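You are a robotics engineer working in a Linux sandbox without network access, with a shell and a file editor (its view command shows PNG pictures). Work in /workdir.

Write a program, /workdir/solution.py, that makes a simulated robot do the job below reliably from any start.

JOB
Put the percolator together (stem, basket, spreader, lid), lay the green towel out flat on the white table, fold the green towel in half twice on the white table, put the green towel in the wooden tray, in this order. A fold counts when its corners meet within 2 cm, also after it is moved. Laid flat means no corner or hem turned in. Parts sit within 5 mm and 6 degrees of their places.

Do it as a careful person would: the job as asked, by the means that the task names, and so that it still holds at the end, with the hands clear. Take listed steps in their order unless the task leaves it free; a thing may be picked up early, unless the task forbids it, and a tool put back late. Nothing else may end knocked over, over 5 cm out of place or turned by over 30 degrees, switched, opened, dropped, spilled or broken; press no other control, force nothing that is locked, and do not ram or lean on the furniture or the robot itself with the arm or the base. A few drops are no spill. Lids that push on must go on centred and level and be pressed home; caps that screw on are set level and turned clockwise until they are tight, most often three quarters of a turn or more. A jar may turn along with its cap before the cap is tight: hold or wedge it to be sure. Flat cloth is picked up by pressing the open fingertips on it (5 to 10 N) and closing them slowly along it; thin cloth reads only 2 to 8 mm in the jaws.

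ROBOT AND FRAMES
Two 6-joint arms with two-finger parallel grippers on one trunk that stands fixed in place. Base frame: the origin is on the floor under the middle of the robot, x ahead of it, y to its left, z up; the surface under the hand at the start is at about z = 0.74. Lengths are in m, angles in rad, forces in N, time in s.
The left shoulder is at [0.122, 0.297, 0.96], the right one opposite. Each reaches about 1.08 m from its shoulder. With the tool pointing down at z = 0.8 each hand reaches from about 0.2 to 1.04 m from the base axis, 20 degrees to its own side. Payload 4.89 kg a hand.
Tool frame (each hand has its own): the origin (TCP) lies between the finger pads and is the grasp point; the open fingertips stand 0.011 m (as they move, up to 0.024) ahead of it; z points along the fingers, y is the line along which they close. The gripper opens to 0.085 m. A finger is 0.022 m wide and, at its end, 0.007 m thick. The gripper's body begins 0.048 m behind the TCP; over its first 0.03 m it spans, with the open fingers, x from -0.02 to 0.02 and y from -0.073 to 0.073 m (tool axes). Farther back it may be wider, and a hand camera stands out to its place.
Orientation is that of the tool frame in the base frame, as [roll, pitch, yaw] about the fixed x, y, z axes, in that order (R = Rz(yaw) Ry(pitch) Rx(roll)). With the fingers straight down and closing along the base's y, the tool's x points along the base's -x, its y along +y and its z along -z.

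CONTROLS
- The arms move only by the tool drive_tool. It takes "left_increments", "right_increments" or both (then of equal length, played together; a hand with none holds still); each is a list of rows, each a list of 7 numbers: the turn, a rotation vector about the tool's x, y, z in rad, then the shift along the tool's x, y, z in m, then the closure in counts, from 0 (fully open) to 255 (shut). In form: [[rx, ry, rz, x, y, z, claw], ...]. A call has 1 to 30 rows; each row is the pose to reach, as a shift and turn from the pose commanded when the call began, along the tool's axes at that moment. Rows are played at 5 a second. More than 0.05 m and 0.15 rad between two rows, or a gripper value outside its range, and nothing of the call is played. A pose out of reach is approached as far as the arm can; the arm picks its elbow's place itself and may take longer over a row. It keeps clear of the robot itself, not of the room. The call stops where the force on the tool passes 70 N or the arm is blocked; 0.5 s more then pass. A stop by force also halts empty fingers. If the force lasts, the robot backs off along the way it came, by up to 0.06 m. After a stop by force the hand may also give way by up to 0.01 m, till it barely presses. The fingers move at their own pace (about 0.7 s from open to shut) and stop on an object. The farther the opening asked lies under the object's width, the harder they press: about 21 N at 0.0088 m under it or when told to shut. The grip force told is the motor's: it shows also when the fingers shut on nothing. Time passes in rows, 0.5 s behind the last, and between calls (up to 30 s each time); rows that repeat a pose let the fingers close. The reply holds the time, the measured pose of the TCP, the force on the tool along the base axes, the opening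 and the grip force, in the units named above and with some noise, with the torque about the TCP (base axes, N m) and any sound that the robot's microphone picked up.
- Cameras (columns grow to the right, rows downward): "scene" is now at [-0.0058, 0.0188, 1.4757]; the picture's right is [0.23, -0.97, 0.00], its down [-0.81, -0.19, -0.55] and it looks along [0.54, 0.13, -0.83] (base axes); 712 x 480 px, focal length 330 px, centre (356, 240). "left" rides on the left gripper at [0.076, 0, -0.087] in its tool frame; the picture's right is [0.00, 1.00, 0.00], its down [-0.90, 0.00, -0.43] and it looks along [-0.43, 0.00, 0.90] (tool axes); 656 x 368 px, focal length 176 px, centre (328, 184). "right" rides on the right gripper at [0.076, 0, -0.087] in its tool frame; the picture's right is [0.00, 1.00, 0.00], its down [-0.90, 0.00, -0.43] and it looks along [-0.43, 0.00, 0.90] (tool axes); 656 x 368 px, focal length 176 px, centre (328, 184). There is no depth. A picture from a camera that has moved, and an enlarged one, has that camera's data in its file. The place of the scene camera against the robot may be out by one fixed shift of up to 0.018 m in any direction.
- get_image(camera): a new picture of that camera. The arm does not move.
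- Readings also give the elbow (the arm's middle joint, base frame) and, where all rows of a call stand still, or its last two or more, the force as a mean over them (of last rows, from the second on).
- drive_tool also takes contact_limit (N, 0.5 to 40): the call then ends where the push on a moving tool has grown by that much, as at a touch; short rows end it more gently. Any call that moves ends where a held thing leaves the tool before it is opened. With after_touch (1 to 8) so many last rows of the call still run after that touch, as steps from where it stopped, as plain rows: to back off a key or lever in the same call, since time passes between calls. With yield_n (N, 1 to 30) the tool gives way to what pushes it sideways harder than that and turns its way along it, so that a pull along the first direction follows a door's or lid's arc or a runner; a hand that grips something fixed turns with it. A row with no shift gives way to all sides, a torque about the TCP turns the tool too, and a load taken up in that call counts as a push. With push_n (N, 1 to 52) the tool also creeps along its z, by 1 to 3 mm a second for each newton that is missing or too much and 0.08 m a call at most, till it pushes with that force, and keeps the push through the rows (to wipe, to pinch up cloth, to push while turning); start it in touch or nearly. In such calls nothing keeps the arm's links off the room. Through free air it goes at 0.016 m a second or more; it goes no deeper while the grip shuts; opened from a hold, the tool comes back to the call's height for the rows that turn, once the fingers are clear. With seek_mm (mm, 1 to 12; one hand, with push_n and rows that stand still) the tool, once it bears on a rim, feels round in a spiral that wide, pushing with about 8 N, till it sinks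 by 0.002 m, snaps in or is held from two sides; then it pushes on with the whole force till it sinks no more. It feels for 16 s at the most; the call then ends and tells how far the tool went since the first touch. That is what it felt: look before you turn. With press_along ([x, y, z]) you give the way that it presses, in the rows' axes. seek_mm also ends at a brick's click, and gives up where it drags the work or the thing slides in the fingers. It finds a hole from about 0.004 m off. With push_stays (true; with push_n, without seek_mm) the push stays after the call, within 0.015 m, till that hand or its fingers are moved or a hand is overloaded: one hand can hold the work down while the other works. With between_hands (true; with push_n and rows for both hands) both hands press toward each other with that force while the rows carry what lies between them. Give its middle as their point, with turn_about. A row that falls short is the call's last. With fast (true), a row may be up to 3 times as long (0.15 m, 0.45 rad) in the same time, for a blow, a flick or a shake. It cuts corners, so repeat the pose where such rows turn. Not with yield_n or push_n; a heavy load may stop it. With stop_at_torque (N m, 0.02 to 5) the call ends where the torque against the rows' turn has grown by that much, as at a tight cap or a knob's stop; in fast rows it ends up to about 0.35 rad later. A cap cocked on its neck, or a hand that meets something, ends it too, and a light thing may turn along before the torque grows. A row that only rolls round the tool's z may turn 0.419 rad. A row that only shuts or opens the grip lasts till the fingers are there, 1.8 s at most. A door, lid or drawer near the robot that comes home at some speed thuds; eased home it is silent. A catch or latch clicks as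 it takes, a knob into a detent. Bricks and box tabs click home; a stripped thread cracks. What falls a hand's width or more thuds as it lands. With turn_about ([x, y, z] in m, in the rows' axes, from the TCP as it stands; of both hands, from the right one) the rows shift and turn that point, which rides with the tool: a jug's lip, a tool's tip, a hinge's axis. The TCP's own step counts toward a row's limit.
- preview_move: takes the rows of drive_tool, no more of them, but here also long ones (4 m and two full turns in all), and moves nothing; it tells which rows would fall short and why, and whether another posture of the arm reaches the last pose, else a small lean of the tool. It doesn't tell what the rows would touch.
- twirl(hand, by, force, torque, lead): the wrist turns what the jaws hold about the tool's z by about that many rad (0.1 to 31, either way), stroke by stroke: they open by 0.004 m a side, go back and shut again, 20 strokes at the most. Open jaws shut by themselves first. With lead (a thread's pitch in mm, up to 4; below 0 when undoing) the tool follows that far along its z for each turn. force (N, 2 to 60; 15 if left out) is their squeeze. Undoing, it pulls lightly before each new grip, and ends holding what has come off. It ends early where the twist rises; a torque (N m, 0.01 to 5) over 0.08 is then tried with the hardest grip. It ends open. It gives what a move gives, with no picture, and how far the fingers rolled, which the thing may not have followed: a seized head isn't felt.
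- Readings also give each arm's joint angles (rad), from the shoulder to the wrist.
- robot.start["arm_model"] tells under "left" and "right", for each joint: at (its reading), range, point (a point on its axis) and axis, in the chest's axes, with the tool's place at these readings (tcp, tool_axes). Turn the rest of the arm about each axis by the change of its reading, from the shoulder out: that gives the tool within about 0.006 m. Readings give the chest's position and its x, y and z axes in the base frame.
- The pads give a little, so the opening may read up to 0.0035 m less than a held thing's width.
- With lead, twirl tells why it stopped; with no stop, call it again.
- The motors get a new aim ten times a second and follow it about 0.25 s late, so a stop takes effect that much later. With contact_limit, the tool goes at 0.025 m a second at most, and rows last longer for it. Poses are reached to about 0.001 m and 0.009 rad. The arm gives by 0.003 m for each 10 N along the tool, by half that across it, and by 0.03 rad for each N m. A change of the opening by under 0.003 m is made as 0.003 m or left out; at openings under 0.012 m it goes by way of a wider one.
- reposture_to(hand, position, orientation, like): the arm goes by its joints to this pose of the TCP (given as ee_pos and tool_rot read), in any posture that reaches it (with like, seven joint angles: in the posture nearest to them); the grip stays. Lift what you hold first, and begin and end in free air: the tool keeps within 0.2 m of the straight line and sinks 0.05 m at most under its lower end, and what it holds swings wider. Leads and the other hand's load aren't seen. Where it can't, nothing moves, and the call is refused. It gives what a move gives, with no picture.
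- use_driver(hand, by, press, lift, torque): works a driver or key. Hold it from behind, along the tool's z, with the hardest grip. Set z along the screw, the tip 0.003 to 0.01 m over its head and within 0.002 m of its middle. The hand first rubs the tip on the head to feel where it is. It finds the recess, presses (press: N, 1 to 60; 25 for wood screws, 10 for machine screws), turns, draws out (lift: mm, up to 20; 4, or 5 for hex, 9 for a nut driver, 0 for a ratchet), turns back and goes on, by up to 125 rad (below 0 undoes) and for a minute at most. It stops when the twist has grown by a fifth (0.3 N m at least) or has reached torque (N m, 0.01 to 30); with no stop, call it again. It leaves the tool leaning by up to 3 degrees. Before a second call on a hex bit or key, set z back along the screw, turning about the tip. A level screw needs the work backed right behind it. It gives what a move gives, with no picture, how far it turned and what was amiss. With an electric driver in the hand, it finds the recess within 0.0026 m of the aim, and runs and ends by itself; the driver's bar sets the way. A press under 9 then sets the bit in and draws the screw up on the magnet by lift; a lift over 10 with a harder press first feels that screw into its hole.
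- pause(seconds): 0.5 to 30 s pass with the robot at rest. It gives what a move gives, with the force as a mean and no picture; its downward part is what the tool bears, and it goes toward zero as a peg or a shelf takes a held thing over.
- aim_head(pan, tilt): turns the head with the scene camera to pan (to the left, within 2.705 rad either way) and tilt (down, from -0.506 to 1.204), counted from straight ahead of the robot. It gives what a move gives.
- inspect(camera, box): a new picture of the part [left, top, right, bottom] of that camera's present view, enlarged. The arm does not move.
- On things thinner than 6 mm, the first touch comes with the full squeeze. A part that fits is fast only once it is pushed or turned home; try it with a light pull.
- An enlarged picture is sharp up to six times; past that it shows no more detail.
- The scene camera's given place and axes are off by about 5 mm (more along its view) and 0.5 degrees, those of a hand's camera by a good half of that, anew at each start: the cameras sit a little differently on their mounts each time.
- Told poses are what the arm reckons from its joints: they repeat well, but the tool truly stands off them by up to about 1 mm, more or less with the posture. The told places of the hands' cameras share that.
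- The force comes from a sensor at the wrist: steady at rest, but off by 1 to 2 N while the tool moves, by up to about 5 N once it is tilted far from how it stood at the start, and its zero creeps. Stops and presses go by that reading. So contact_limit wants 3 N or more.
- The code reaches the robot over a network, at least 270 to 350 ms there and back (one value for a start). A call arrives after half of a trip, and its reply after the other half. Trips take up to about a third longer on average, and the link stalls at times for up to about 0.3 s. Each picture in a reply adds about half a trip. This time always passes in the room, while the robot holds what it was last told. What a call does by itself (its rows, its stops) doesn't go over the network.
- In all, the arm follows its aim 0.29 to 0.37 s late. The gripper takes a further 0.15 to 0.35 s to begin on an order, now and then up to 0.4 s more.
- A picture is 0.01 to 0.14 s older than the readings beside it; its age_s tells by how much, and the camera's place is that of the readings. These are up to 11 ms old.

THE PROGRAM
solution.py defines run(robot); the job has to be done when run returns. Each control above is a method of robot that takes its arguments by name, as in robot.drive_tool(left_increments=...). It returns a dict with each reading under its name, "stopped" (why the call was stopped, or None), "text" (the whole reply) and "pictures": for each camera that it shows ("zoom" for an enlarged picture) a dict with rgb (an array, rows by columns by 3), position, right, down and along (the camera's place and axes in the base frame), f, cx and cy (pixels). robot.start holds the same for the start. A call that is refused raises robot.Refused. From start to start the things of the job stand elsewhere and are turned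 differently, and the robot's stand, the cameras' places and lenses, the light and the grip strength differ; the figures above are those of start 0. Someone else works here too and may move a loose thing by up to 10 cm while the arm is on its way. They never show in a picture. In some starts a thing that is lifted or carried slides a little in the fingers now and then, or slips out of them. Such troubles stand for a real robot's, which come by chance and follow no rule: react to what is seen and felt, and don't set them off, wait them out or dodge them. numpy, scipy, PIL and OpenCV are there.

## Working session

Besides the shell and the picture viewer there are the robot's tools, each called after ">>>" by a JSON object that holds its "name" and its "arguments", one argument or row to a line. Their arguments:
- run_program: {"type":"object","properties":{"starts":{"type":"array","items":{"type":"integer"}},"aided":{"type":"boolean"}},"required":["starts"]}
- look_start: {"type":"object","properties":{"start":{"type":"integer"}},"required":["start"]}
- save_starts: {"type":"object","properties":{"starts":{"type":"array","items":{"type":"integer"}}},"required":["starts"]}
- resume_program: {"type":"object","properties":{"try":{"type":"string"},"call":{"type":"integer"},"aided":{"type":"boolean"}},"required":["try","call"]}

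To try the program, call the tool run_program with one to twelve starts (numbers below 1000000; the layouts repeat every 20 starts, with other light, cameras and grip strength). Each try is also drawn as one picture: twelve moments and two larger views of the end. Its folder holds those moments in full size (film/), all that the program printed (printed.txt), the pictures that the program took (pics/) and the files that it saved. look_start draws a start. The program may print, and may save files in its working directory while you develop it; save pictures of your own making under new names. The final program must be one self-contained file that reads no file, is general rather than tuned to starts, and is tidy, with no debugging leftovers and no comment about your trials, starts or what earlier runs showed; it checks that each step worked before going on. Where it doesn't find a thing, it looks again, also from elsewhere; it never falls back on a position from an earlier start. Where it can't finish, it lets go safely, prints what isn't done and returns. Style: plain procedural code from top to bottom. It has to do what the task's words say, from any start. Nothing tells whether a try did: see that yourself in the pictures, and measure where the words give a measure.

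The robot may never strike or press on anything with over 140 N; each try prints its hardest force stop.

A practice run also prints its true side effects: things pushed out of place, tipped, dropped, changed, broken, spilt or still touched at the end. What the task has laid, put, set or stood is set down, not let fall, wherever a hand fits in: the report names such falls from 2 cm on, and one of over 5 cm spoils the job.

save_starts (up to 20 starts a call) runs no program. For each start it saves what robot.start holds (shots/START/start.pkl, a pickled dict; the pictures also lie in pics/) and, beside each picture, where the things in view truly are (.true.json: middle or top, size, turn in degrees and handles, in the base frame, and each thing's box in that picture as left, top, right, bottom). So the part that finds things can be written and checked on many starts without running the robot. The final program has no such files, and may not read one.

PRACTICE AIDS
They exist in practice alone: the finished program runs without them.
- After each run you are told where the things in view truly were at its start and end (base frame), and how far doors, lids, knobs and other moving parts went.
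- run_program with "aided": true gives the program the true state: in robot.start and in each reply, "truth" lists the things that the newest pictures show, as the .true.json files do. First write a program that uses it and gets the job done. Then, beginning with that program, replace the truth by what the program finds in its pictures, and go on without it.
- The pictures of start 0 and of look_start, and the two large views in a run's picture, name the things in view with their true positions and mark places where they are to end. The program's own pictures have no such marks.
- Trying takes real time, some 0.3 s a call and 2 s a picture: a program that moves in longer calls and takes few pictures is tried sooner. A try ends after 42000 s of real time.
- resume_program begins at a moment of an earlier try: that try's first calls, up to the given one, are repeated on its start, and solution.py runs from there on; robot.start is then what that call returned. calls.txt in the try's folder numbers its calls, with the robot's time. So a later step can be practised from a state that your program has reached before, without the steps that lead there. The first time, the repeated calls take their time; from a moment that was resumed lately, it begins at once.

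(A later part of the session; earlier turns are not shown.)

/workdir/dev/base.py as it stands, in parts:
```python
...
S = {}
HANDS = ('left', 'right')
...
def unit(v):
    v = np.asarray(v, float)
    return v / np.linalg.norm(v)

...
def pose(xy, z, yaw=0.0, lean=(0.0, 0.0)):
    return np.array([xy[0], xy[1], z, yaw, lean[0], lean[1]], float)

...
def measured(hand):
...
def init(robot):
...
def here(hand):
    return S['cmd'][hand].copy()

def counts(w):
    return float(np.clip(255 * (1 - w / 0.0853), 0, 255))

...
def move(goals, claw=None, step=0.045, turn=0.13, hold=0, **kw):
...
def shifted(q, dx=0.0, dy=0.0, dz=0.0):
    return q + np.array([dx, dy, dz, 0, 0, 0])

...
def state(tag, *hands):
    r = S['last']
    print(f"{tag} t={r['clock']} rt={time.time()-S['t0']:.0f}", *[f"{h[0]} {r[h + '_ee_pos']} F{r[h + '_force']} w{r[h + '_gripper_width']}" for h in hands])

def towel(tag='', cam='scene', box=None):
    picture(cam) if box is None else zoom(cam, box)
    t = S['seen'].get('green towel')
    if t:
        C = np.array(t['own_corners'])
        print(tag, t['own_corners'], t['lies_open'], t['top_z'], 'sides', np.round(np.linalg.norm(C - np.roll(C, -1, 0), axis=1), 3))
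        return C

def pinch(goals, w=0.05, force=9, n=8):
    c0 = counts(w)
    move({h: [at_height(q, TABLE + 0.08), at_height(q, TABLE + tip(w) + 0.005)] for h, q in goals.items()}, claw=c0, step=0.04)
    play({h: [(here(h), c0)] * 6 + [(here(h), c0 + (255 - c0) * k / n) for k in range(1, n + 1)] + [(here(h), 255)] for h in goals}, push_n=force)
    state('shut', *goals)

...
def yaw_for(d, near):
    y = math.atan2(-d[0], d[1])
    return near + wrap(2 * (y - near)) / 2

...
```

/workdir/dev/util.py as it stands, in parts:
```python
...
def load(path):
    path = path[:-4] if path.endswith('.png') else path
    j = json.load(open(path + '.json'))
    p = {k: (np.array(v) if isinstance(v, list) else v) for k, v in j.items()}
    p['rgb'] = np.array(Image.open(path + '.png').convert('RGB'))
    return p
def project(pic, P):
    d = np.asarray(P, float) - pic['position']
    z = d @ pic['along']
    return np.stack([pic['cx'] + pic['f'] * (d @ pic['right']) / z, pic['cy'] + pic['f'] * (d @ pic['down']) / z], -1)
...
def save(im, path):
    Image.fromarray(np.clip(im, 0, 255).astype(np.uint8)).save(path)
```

View /workdir/tmp/a.png

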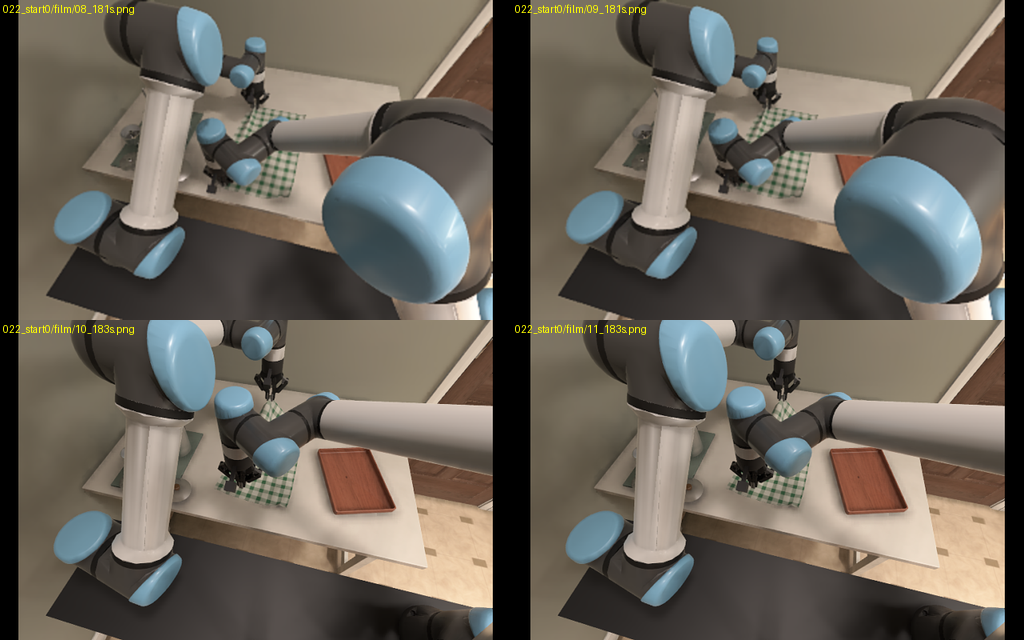

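```bash
cd /workdir && ls && ls dev && cat dev/base.py && cat dev/util.py && cat dev/mont.py
```

```text
dev
pics
runs
shots
solution.py
start0
tmp
base.py
mont.py
t1.py
t2.py
t3.py
t4.py
t5.py
t6.py
util.py
import math, time, pickle
import numpy as np
import cv2
from scipy.spatial.transform import Rotation as Rot

S = {}
HANDS = ('left', 'right')
TABLE = 0.74
FLIP = np.diag([-1.0, 1.0, -1.0])

def unit(v):
    v = np.asarray(v, float)
    return v / np.linalg.norm(v)

def wrap(a):
    return (a + np.pi) % (2 * np.pi) - np.pi

def pose(xy, z, yaw=0.0, lean=(0.0, 0.0)):
    return np.array([xy[0], xy[1], z, yaw, lean[0], lean[1]], float)

def axes(q):
    return (Rot.from_rotvec([q[5], -q[4], 0]) * Rot.from_euler('z', q[3])).as_matrix() @ FLIP

def measured(hand):
    r = S['last']
    R = Rot.from_euler('xyz', r[hand + '_tool_rot']).as_matrix()
    side = np.hypot(R[0, 2], R[1, 2])
    lean = R[:2, 2] * math.atan2(side, -R[2, 2]) / max(side, 1e-9)
    flat = Rot.from_rotvec([-lean[1], lean[0], 0]).as_matrix() @ R @ FLIP
    arm = r[hand + '_joint angles'][0] * (-1 if hand == 'left' else 1)
    yaw = arm + wrap(math.atan2(flat[1, 0], flat[0, 0]) - arm)
    return np.array([*r[hand + '_ee_pos'], yaw, *lean])

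def init(robot):
    S['robot'] = robot
    S['t0'] = time.time()
    S['last'] = robot.start
    if 'clock' not in robot.start:
        S['last'] = robot.pause(seconds=0.5)
    S['cmd'] = {h: measured(h) for h in HANDS}
    S['claw'] = {h: 255 if S['last'][h + '_grip_force'] > 8 else counts(S['last'][h + '_gripper_width']) for h in HANDS}

def here(hand):
    return S['cmd'][hand].copy()

def counts(w):
    return float(np.clip(255 * (1 - w / 0.0853), 0, 255))

def tip(w):
    return 0.0245 - 0.0572 + math.sqrt(0.0572 ** 2 - (w / 2 - 0.005) ** 2)

def play(paths, **kw):
    n = max(len(v) for v in paths.values())
    paths = {h: v + [v[-1]] * (n - len(v)) for h, v in paths.items()}
    for i in range(0, n, 30):
        args = {}
        for h, v in paths.items():
            q0 = S['cmd'][h]
            R0 = axes(q0)
            args[h + '_increments'] = [[*map(float, Rot.from_matrix(R0.T @ axes(q)).as_rotvec()), *map(float, R0.T @ (q[:3] - q0[:3])), float(c)] for q, c in v[i:i + 30]]
        r = S['last'] = S['robot'].drive_tool(**args, **kw)
        for h, v in paths.items():
            q, c = v[i:i + 30][-1]
            q, m = q.copy(), measured(h)
            if r['stopped'] or 'push_n' in kw or np.linalg.norm(m[:3] - q[:3]) > 0.002:
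                q[:3] = m[:3]
            if np.abs(m[3:] - q[3:]).max() > 0.02:
                q[3:] = m[3:]
            S['cmd'][h], S['claw'][h] = q, c
        if r['stopped']:
            print('stopped:', r['stopped'][:110])
            break
    return r

def move(goals, claw=None, step=0.045, turn=0.13, hold=0, **kw):
    goals = {h: np.atleast_2d(g) for h, g in goals.items()}
    cur = {h: here(h) for h in goals}
    paths = {h: [] for h in goals}
    for k in range(max(len(g) for g in goals.values())):
        nxt = {h: g[min(k, len(g) - 1)] for h, g in goals.items()}
        n = max(max(1, math.ceil(np.linalg.norm((nxt[h] - cur[h])[:3]) / step - 1e-6), math.ceil(np.linalg.norm((nxt[h] - cur[h])[3:]) / turn)) for h in goals)
        for h in goals:
            c = S['claw'][h] if claw is None else claw[h] if isinstance(claw, dict) else claw
            paths[h] += [(cur[h] + (nxt[h] - cur[h]) * j / n, c) for j in range(1, n + 1)]
        cur = nxt
    return play({h: p + [p[-1]] * hold for h, p in paths.items()}, **kw)

def shifted(q, dx=0.0, dy=0.0, dz=0.0):
    return q + np.array([dx, dy, dz, 0, 0, 0])

def at_height(q, z):
    q = q.copy()
    q[2] = z
    return q

def project(pic, P):
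    d = np.asarray(P, float) - pic['position']
    z = d @ pic['along']
    return np.stack([pic['cx'] + pic['f'] * (d @ pic['right']) / z, pic['cy'] + pic['f'] * (d @ pic['down']) / z], -1)

def keep(r, key):
    S['n'] = S.get('n', 0) + 1
    S['seen'] = truth(r)
    pickle.dump({'pic': r['pictures'][key], 'truth': truth(r), 'cmd': dict(S['cmd'])}, open('shot%03d.pkl' % S['n'], 'wb'))
    return r['pictures'][key]

def picture(cam):
    return keep(S['robot'].get_image(camera=cam), cam)

def zoom(cam, box):
    return keep(S['robot'].inspect(camera=cam, box=[int(round(b)) for b in box]), 'zoom')

def truth(r=None):
    r = r or S['last']
    t = r.get('truth')
    if t is None: return {}
    if isinstance(t, dict): t = t['things']
    return {o['name']: o for o in t}

def state(tag, *hands):
    r = S['last']
    print(f"{tag} t={r['clock']} rt={time.time()-S['t0']:.0f}", *[f"{h[0]} {r[h + '_ee_pos']} F{r[h + '_force']} w{r[h + '_gripper_width']}" for h in hands])

def towel(tag='', cam='scene', box=None):
    picture(cam) if box is None else zoom(cam, box)
    t = S['seen'].get('green towel')
    if t:
        C = np.array(t['own_corners'])
        print(tag, t['own_corners'], t['lies_open'], t['top_z'], 'sides', np.round(np.linalg.norm(C - np.roll(C, -1, 0), axis=1), 3))
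        return C

def pinch(goals, w=0.05, force=9, n=8):
    c0 = counts(w)
    move({h: [at_height(q, TABLE + 0.08), at_height(q, TABLE + tip(w) + 0.005)] for h, q in goals.items()}, claw=c0, step=0.04)
    play({h: [(here(h), c0)] * 6 + [(here(h), c0 + (255 - c0) * k / n) for k in range(1, n + 1)] + [(here(h), 255)] for h in goals}, push_n=force)
    state('shut', *goals)

def release(hands, w=0.04, up=0.1):
    move({h: here(h) for h in hands}, claw=counts(w), hold=2)
    move({h: shifted(here(h), dz=up) for h in hands}, step=0.03)

def unpinch(hands, w=0.04, up=0.08):
    c0 = counts(w)
    play({h: [(at_height(here(h), TABLE + 0.002 + tip(w * j / 5)), 255 + (c0 - 255) * j / 5) for j in range(0, 6)] for h in hands})
    state('opened', *hands)
    move({h: shifted(here(h), dz=up) for h in hands}, step=0.03)

def pull():
    r = S['last']
    d = unit(here('left')[:3] - here('right')[:3])
    return 0.5 * (np.array(r['right_force']) - np.array(r['left_force'])) @ d

def arm_points(hand, q):
    side = 1 if hand == 'left' else -1
    base = np.array([0.06, 0.42 * side, 0.96])
    z = axes(q)[:, 2]
    wrist = q[:3] - 0.242 * z
    d = wrist - base
    az = math.atan2(d[1], d[0]) + side * math.asin(min(1, 0.1333 / np.hypot(d[0], d[1])))
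    n = np.array([-math.sin(az), math.cos(az), 0])
    bend = wrist - 0.0997 * unit(np.cross(z, n))
    return base, bend + side * 0.1333 * n, bend, wrist, az

def stretch(hand, q):
    base, end = arm_points(hand, q)[:2]
    return np.linalg.norm(end - base)

def yaw_for(d, near):
    y = math.atan2(-d[0], d[1])
    return near + wrap(2 * (y - near)) / 2

def open_out(dirs, w, share=0.3):
    c0 = counts(w)
    play({h: [(at_height(shifted(here(h), *(np.array(d) * share * w * j / 5)), TABLE + 0.002 + tip(w * j / 5)), 255 + (c0 - 255) * j / 5) for j in range(0, 6)] for h, d in dirs.items()})
    state('opened', *dirs)
    move({h: shifted(here(h), dz=0.08) for h in dirs})
import json, numpy as np, cv2, glob
from PIL import Image
def load(path):
    path = path[:-4] if path.endswith('.png') else path
    j = json.load(open(path + '.json'))
    p = {k: (np.array(v) if isinstance(v, list) else v) for k, v in j.items()}
    p['rgb'] = np.array(Image.open(path + '.png').convert('RGB'))
    return p
def project(pic, P):
    d = np.asarray(P, float) - pic['position']
    z = d @ pic['along']
    return np.stack([pic['cx'] + pic['f'] * (d @ pic['right']) / z, pic['cy'] + pic['f'] * (d @ pic['down']) / z], -1)
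def ortho(pic, x0, x1, y0, y1, res=0.001, z=0.741):
    X, Y = np.meshgrid(np.arange(x0, x1, res), np.arange(y0, y1, res), indexing='ij')
    uv = project(pic, np.stack([X, Y, np.full_like(X, z)], -1)).astype(np.float32) - 0.5
    return cv2.remap(pic['rgb'], uv[..., 0], uv[..., 1], cv2.INTER_LINEAR)
def grid(im, x0, y0, res, every=0.05):
    im = im.copy()
    for x in np.arange(np.ceil(x0 / every) * every, x0 + im.shape[0] * res, every):
        r = int(round((x - x0) / res)); cv2.line(im, (0, r), (8, r), (255, 0, 0)); cv2.putText(im, '%.2f' % x, (10, r + 3), 0, 0.35, (255, 0, 0))
    for y in np.arange(np.ceil(y0 / every) * every, y0 + im.shape[1] * res, every):
        c = int(round((y - y0) / res)); cv2.line(im, (c, 0), (c, 8), (255, 0, 0)); cv2.putText(im, '%.2f' % y, (c - 12, 20), 0, 0.35, (255, 0, 0))
    return im
def save(im, path):
    Image.fromarray(np.clip(im, 0, 255).astype(np.uint8)).save(path)
import sys
from PIL import Image, ImageDraw
import os
def mont(files, out, cols=2, scale=1.0):
    ims=[Image.open(f).convert('RGB') for f in files]
    ims=[i.resize((int(i.width*scale),int(i.height*scale)),Image.LANCZOS) for i in ims]
    w=max(i.width for i in ims); h=max(i.height for i in ims)
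    rows=(len(ims)+cols-1)//cols
    M=Image.new('RGB',(w*cols,h*rows))
    for k,i in enumerate(ims):
        d=ImageDraw.Draw(i); d.text((3,3),'/'.join(files[k].split('/')[-3:]),fill=(255,255,0))
        M.paste(i,((k%cols)*w,(k//cols)*h))
    M.save(out)
if __name__=='__main__':
    mont(sys.argv[4:], sys.argv[1], int(sys.argv[2]), float(sys.argv[3]))
```

View /workdir/start0/pics/000_scene.png

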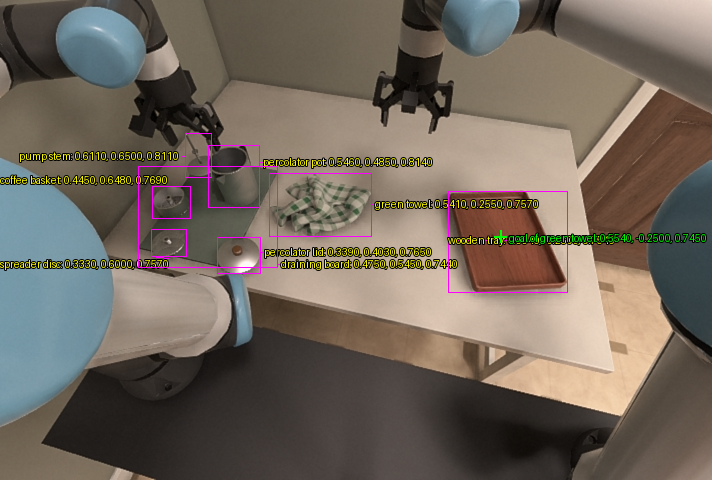

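```bash
cd /workdir && for f in t4 t5 t6; do echo "== $f"; cat dev/$f.py; done; cat runs/021_start0/printed.txt | cut -c1-260; cat runs/022_start0/printed.txt | cut -c1-260 | head -30; tail -12 runs/022_start0/calls.txt | cut -c1-200
```

```text
== t4
def run(robot):
    init(robot)
    C = towel('start')
    move({'left': pose(C[3], 0.95, 0)})
    pinch({'left': pose(C[3, :2] + [0.0, -0.035], 0, 0)})
    move({'left': pose((0.57, 0.35), 0.82, 0.3, (-0.2, -0.2))}, step=0.03)
    C = towel('left holds')
    b = unit(C[3, :2] - C[0, :2])
    move({'right': pose(C[0], 1.0, 0.9, (0.1, 0.3))})
    pinch({'right': pose(C[0, :2] + 0.022 * b, 0, 0.9)})
    towel('both')
    move({'left': [pose((0.57, 0.33), 0.88, 0.0), pose((0.52, 0.27), 1.0, -0.4), pose((0.45, 0.245), 1.19, -0.8, (0, -0.15))], 'right': [pose((0.44, 0.22), 0.88, 0.7), pose((0.44, 0.11), 1.0, 0.4), pose((0.45, 0.075), 1.19, 0, (0, 0.15))]}, step=0.03)
    state('hang', *HANDS)
    towel('hang')
    for k in range(5):
        move({'left': shifted(here('left'), dy=0.005), 'right': shifted(here('right'), dy=-0.005)}, hold=2)
        state('taut', *HANDS)
        if abs(S['last']['left_force'][1] - S['last']['right_force'][1]) > 1.5: break
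    towel('taut')
    robot.pause(seconds=0.5)
== t5
def run(robot):
    init(robot)
    for k, (yaw, w, off, f) in enumerate([(0.0, 0.04, 0.035, 7), (0.0, 0.06, 0.045, 7), (math.pi / 2, 0.06, 0.045, 7)]):
        C = towel('start')
        move({'left': pose(C[3], 0.95, yaw)})
        q = pose(C[3, :2] + [0.0, -off], 0, yaw)
        pinch({'left': q}, w=w, force=f)
        zoom('left', [228, 130, 428, 250])
        q = here('left')
        move({'left': shifted(q, 0, -0.01, 0.06)}, step=0.02)
        state('lifted', 'left')
        zoom('left', [228, 130, 428, 250])
        move({'left': shifted(q, 0, 0, 0.001)}, step=0.02)
        c0 = counts(w)
        z0 = here('left')[2] - 0.001 - tip(0)
        play({'left': [(at_height(here('left'), z0 + tip(w * j / 6)), 255 + (c0 - 255) * j / 6) for j in range(1, 7)]})
        state('opened', 'left')
        move({'left': shifted(here('left'), dz=0.08)}, step=0.03)
        zoom('left', [228, 100, 428, 220])
    towel('end')
== t6
def run(robot):
    init(robot)
    C = towel('start', 'left')[:, :2]
    along, inw = unit(C[3] - C[2]), unit(C[1] - C[2])
    pl, pr = C[3] - 0.011 * along + 0.03 * inw, C[2] + 0.011 * along + 0.03 * inw
    y = yaw_for(inw, 0)
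    move({'left': pose(pl, 0.95, y), 'right': pose(pr, 0.95, y)})
    pinch({'left': pose(pl, 0, y), 'right': pose(pr, 0, y)}, w=0.045, force=7)
    D = np.linalg.norm(pl - pr) - 0.004
    def both(c, z, ang, lean=0.0):
        u = np.array([math.cos(ang), math.sin(ang)])
        return {'left': pose(c + u * D / 2, z, ang, (lean, 0)), 'right': pose(c - u * D / 2, z, ang, (lean, 0))}
    c0 = (pl + pr) / 2
    yc = 0.16
    keys = [both(c0 + 0.05 * inw, 0.88, y), both(c0 + 0.12 * inw, 1.07, y)]
    keys += [both(np.array([0.55 + 0.04 * k, yc]), 1.07, y + (math.pi / 2 - y) * k / 4, 0.1 * k) for k in range(1, 5)]
    keys += [both(np.array([x, yc]), z, math.pi / 2, l) for x, z, l in [(0.74, 1.05, 0.4), (0.74, 1.0, 0.4), (0.54, 0.83, 0.3), (0.45, 0.79, 0.1), (0.43, 0.768, 0)]]
    move({h: [k[h] for k in keys] for h in HANDS}, step=0.035)
    state('laid', *HANDS)
    towel('laid')
    open_out({h: (-1, 0) for h in HANDS}, 0.045)
    move({'left': pose((0.55, 0.16), 1.15, 0), 'right': pose((0.5, -0.3), 1.0, 0)}, claw=0)
    towel('laid', 'left')
    zoom('left', [200, 60, 456, 204])
    robot.pause(seconds=0.5)
left 0.639
left 0.606
left 0.243
left 0.237
left 0.238
right 0.736
right 0.707
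right 0.419
right 0.415
right 0.416
laid t=156.7 rt=41 l [0.3706, 0.2395, 0.7678] F[0.5, -0.3, 0.2] w0.0024 r [0.3707, 0.0088, 0.7689] F[0.4, 0.4, 1.5] w0.0024
laid [[0.768, -0.049, 0.749], [0.382, 0.029, 0.742], [0.356, 0.25, 0.741], [0.773, 0.234, 0.741]] 0.87 0.766 sides [0.394 0.223 0.417 0.283]
opened t=159.4 rt=54 l [0.3475, 0.2395, 0.7636] F[0.5, 0.2, 2.0] w0.0452 r [0.348, 0.0092, 0.7645] F[0.7, 0.0, 2.0] w0.0448
laid [[0.751, -0.057, 0.747], [0.315, -0.036, 0.773], [0.314, 0.247, 0.741], [0.754, 0.227, 0.741]] 0.97 0.773 sides [0.437 0.285 0.44  0.284]
start [[0.751, -0.057, 0.747], [0.315, -0.036, 0.773], [0.314, 0.247, 0.741], [0.754, 0.227, 0.741]] 0.97 0.773 sides [0.437 0.285 0.44  0.284]
stopped: stopped in row 13 (left hand): the arm was blocked (arm near the other arm); the commanded pose is now the mea
shut t=180.7 rt=55 l [0.7434, 0.1961, 0.7659] F[-1.1, 0.5, 7.0] w0.0108 r [0.3265, 0.2138, 0.7655] F[0.5, 1.2, 8.2] w0.006
Traceback (most recent call last):
  File "solution.py", line 194, in run
    move({h: [k[h] for k in keys] for h in HANDS}, step=0.035)
    ~~~~^^^^^^^^^^^^^^^^^^^^^^^^^^^^^^^^^^^^^^^^^^^^^^^^^^^^^^
  File "solution.py", line 86, in move
    return play({h: p + [p[-1]] * hold for h, p in paths.items()}, **kw)
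  File "solution.py", line 61, in play
    r = S['last'] = S['robot'].drive_tool(**args, **kw)
                    ~~~~~~~~~~~~~~~~~~~~~^^^^^^^^^^^^^^
Refused: row 1 steps farther than a row can; nothing moved
51 148.3 s drive_tool
52 155.4 s drive_tool
53 156.7 s drive_tool
54 157.1 s get_image
55 159.4 s drive_tool
56 160.8 s drive_tool
57 164.5 s drive_tool
58 164.8 s get_image
59 168.4 s drive_tool
60 170.6 s drive_tool
61 180.7 s drive_tool
62 183.0 s drive_tool
```

```bash
cd /workdir && python3 - <<'EOF'
s=open('dev/base.py').read()
old=s[s.index("        for h, v in paths.items():\n            q, c = v[i:i + 30][-1]"):s.index("def move(goals")]
new='''        short = False
        for h, v in paths.items():
            q, c = v[i:i + 30][-1]
            q, m = q.copy(), measured(h)
            off = np.linalg.norm(m[:3] - q[:3])
            short = short or (off > 0.01 and 'push_n' not in kw) or np.abs(m[3:] - q[3:]).max() > 0.06
            if r['stopped'] or 'push_n' in kw or off > 0.002:
                q[:3] = m[:3]
            if np.abs(m[3:] - q[3:]).max() > 0.02:
                q[3:] = m[3:]
            S['cmd'][h], S['claw'][h] = q, c
        if r['stopped'] or short:
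            print('stopped:', r['stopped'], '|', r['text'][:300].replace('\\n', ' / '))
            return False
    return True

'''
s=s.replace(old,new)
open('dev/base.py','w').write(s)
EOF
cat > dev/t7.py <<'EOF'
def run(robot):
    init(robot)
    C = towel('start', 'left')[:, :2]
    along, inw = unit(C[3] - C[0]), unit(C[1] - C[0])
    a, b = 0.009, 0.032
    P = {'left': C[3] - b * along + a * inw, 'right': C[0] + b * along + a * inw}
    y = yaw_for(along, 0)
    Y = {'left': y - math.pi, 'right': y + math.pi}
    move({h: pose(P[h], 0.9, Y[h]) for h in HANDS}, turn=0.14)
    pinch({h: pose(P[h], 0, Y[h]) for h in HANDS}, w=0.045, force=7)
    sh = -0.1 * inw
    sg = {'left': -1, 'right': 1}
    P = {h: P[h] + sg[h] * 0.011 * along + sh for h in HANDS}
    move({h: pose(P[h], 0.768, Y[h]) for h in HANDS}, step=0.02)
    state('dragged', *HANDS)
    C = towel('dragged')[:, :2]
    robot.pause(seconds=0.5)
EOF
cat dev/base.py dev/t7.py > solution.py
```

```text
(no output)
```

>>> {"name": "resume_program", "arguments": {
  "try": "runs/021_start0",
  "call": 57,
  "aided": true
}}

```text
start 0: the program ran to its end; ended at 188 s after 7 calls; force stops 0; side effects: green towel is still touched; picture: runs/023_start0/film.png
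truly, at the start (base frame, m): pump stem middle [0.611, 0.65, 0.811], turned 152.0 degrees; coffee basket middle [0.445, 0.648, 0.769], turned 88.0 degrees; spreader disc middle [0.333, 0.6, 0.757], turned -102.0 degrees; percolator lid middle [0.339, 0.403, 0.765], turned -118.0 degrees; green towel middle [0.541, 0.255, 0.757], its own corners [[0.518, 0.381, 0.741], [0.453, 0.284, 0.741], [0.621, 0.194, 0.741], [0.587, 0.373, 0.741]], 31% lying open; white table top [0.675, 0.145, 0.74], turned -90.0 degrees; linen tray top [0.554, -0.25, 0.745], turned -73.0 degrees; percolator pot middle [0.546, 0.485, 0.814], turned -90.0 degrees; draining board middle [0.475, 0.545, 0.744], turned -90.0 degrees; wooden tray middle [0.554, -0.25, 0.754], turned -73.0 degrees
truly, at the end (base frame, m): pump stem middle [0.611, 0.65, 0.811], turned 152.0 degrees; coffee basket middle [0.445, 0.648, 0.769], turned 88.0 degrees; spreader disc middle [0.333, 0.6, 0.757], turned -102.0 degrees; percolator lid middle [0.339, 0.403, 0.765], turned -118.0 degrees; green towel middle [0.63, 0.093, 0.742], its own corners [[0.853, -0.032, 0.741], [0.412, -0.034, 0.773], [0.411, 0.249, 0.741], [0.853, 0.195, 0.741]], 94% lying open; white table top [0.675, 0.145, 0.74], turned -90.0 degrees; linen tray top [0.554, -0.25, 0.745], turned -73.0 degrees; wooden tray middle [0.554, -0.25, 0.754], turned -73.0 degrees; percolator pot middle [0.546, 0.485, 0.814], turned -90.0 degrees
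start [[0.751, -0.057, 0.747], [0.315, -0.036, 0.773], [0.314, 0.247, 0.741], [0.754, 0.227, 0.741]] 0.97 0.773 sides [0.437 0.285 0.44  0.284]
shut t=183.3 rt=47 l [0.7462, 0.191, 0.7663] F[0.8, -9.7, 7.1] w0.0084 r [0.7418, -0.0208, 0.7657] F[0.4, 9.2, 6.9] w0.008
dragged t=186.5 rt=61 l [0.8444, 0.1818, 0.7667] F[-1.1, -2.9, 4.2] w0.006 r [0.8423, -0.0203, 0.7654] F[-0.3, 3.0, 3.2] w0.0024
dragged [[0.853, -0.032, 0.741], [0.412, -0.034, 0.773], [0.411, 0.249, 0.741], [0.853, 0.195, 0.741]] 0.94 0.773 sides [0.442 0.285 0.445 0.227]
```

```bash
cd /workdir && cat runs/023_start0/calls.txt | tail -8; ls runs/023_start0/pics runs/023_start0/film
```

```text
57 164.5 s drive_tool
58 164.8 s get_image
59 170.6 s drive_tool
60 172.4 s drive_tool
61 183.3 s drive_tool
62 186.5 s drive_tool
63 186.8 s get_image
64 188.3 s pause
runs/023_start0/film:
00_161s.png
01_161s.png
02_171s.png
03_171s.png
04_171s.png
05_183s.png
06_183s.png
07_187s.png
08_187s.png
09_187s.png
10_188s.png
11_188s.png

runs/023_start0/pics:
088_left.json
088_left.png
095_scene.json
095_scene.png
```

View /workdir/runs/023_start0/film.png

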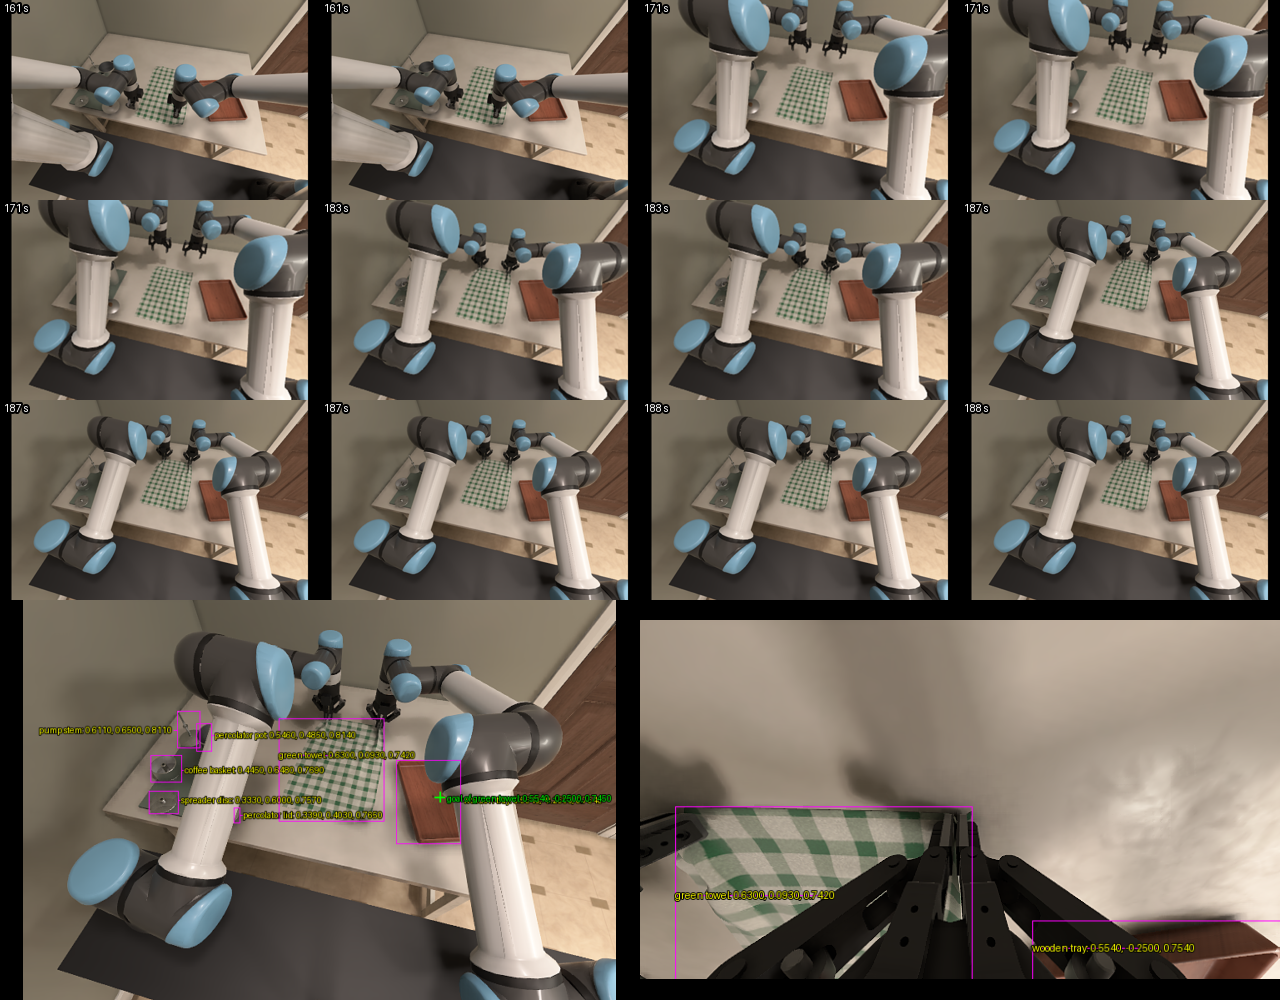

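```bash
cd /workdir && python3 - <<'EOF'
import sys; sys.path.insert(0,'dev')
from util import *
import glob
a=Image.open('runs/023_start0/pics/088_left.png').convert('RGB')
b=Image.open('runs/023_start0/pics/095_scene.png').convert('RGB').crop((260,130,460,300)).resize((800,680),Image.LANCZOS)
M=Image.new('RGB',(1456,680)); M.paste(a,(0,0)); M.paste(b,(656,0)); M.save('tmp/a.png')
p=load('runs/023_start0/pics/095_scene.png')
print((project(p,[[0.412,-0.034,0.773],[0.412,-0.034,0.741],[0.411,0.249,0.741]])-[260,130])*4+[656,0])
EOF
```

```text
[[1281.16938927  534.53657922]
 [1273.4174202   559.53823139]
 [ 843.17872108  473.71734282]]
```

View /workdir/tmp/a.png

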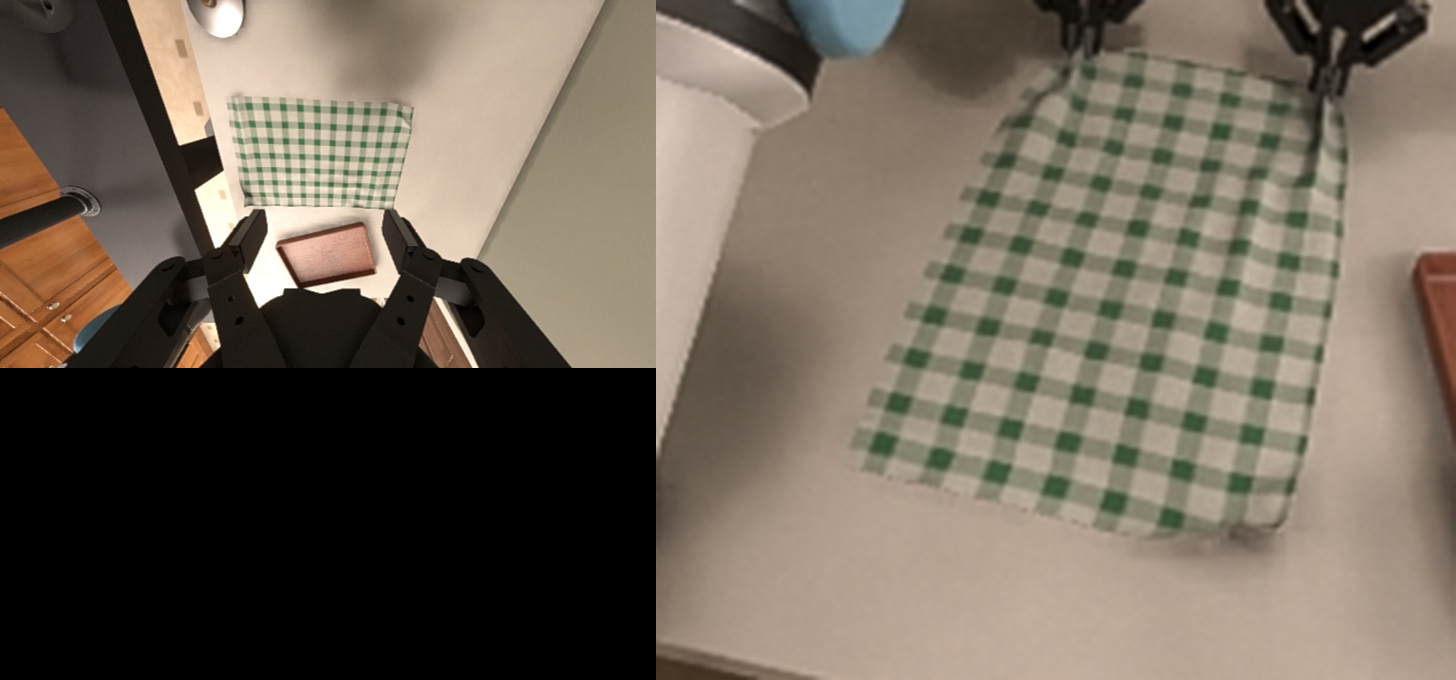

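```bash
cd /workdir && cat > dev/t8.py <<'EOF'
def run(robot):
    init(robot)
    C = towel('start')[:, :2]
    inw = unit(C[2] + [0.0, 0] - (C[3] + [0, 0.03]))
    inw = unit([-0.44, 0.02])
    P = {h: here(h) for h in HANDS}
    travel = 0.44 - 0.009 - 0.016
    keys = {h: [] for h in HANDS}
    for t in np.linspace(0, math.pi, 13)[1:]:
        for h in HANDS:
            xy = P[h][:2] + inw * travel * (1 - math.cos(t)) / 2
            keys[h].append(pose(xy, 0.77 + 0.13 * math.sin(t), P[h][3], -inw * 0.8 * min(1, t / 2.2)))
    move(keys, step=0.03, hold=1)
    state('over', *HANDS)
    towel('over', 'scene', [260, 130, 460, 300])
    move({h: here(h) for h in HANDS}, claw=counts(0.045), hold=3)
    towel('open', 'scene', [260, 130, 460, 300])
    move({h: [shifted(here(h), *(inw * 0.03), 0.015), shifted(here(h), *(inw * 0.05), 0.1)] for h in HANDS}, step=0.015)
    towel('free', 'scene', [260, 130, 460, 300])
    move({'left': pose((0.5, 0.25), 1.0, -math.pi / 2), 'right': pose((0.45, -0.3), 1.0, math.pi / 2)}, claw=0)
    towel('end', 'left')
    robot.pause(seconds=0.5)
EOF
cat dev/base.py dev/t8.py > solution.py
```

```text
(no output)
```

>>> {"name": "resume_program", "arguments": {
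  "try": "runs/023_start0",
  "call": 64,
  "aided": true
}}

```text
start 0: the program ran to its end; ended at 208 s after 10 calls; force stops 0; side effects: none; picture: runs/024_start0/film.png
truly, at the start (base frame, m): pump stem middle [0.611, 0.65, 0.811], turned 152.0 degrees; coffee basket middle [0.445, 0.648, 0.769], turned 88.0 degrees; spreader disc middle [0.333, 0.6, 0.757], turned -102.0 degrees; percolator lid middle [0.339, 0.403, 0.765], turned -118.0 degrees; green towel middle [0.541, 0.255, 0.757], its own corners [[0.518, 0.381, 0.741], [0.453, 0.284, 0.741], [0.621, 0.194, 0.741], [0.587, 0.373, 0.741]], 31% lying open; white table top [0.675, 0.145, 0.74], turned -90.0 degrees; linen tray top [0.554, -0.25, 0.745], turned -73.0 degrees; percolator pot middle [0.546, 0.485, 0.814], turned -90.0 degrees; draining board middle [0.475, 0.545, 0.744], turned -90.0 degrees; wooden tray middle [0.554, -0.25, 0.754], turned -73.0 degrees
truly, at the end (base frame, m): pump stem middle [0.611, 0.65, 0.811], turned 152.0 degrees; coffee basket middle [0.445, 0.648, 0.769], turned 88.0 degrees; spreader disc middle [0.333, 0.6, 0.757], turned -102.0 degrees; percolator lid middle [0.339, 0.403, 0.765], turned -118.0 degrees; green towel middle [0.502, 0.096, 0.744], its own corners [[0.463, -0.029, 0.751], [0.398, -0.047, 0.746], [0.398, 0.235, 0.741], [0.456, 0.209, 0.749]], 46% lying open; white table top [0.675, 0.145, 0.74], turned -90.0 degrees; linen tray top [0.554, -0.25, 0.745], turned -73.0 degrees; wooden tray middle [0.554, -0.25, 0.754], turned -73.0 degrees; percolator pot middle [0.546, 0.485, 0.814], turned -90.0 degrees; draining board middle [0.475, 0.545, 0.744], turned -90.0 degrees
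start [[0.853, -0.032, 0.741], [0.412, -0.034, 0.773], [0.411, 0.249, 0.741], [0.853, 0.195, 0.741]] 0.94 0.773 sides [0.442 0.285 0.445 0.227]
over t=194.8 rt=27 l [0.4294, 0.2002, 0.7705] F[0.9, -0.6, 1.1] w0.0056 r [0.4275, -0.0025, 0.7697] F[2.6, 0.2, 6.6] w0.0024
over [[0.459, -0.012, 0.752], [0.4, -0.039, 0.757], [0.403, 0.241, 0.741], [0.462, 0.204, 0.743]] 0.46 0.769 sides [0.065 0.28  0.07  0.216]
open [[0.458, -0.025, 0.748], [0.396, -0.042, 0.747], [0.4, 0.222, 0.741], [0.456, 0.205, 0.752]] 0.45 0.766 sides [0.064 0.264 0.06  0.23 ]
free [[0.463, -0.029, 0.751], [0.398, -0.047, 0.746], [0.398, 0.235, 0.741], [0.456, 0.209, 0.749]] 0.46 0.763 sides [0.068 0.282 0.064 0.238]
end [[0.463, -0.029, 0.751], [0.398, -0.047, 0.746], [0.398, 0.235, 0.741], [0.456, 0.209, 0.749]] 0.46 0.763 sides [0.068 0.282 0.064 0.238]
```

```bash
cd /workdir && ls runs/024_start0/pics/*.png && python3 dev/mont.py tmp/a.png 2 0.9 $(ls runs/024_start0/pics/*.png | tail -4)
```

```text
runs/024_start0/pics/098_scene.png
runs/024_start0/pics/100_zoom.png
runs/024_start0/pics/103_zoom.png
runs/024_start0/pics/105_zoom.png
runs/024_start0/pics/107_left.png
```

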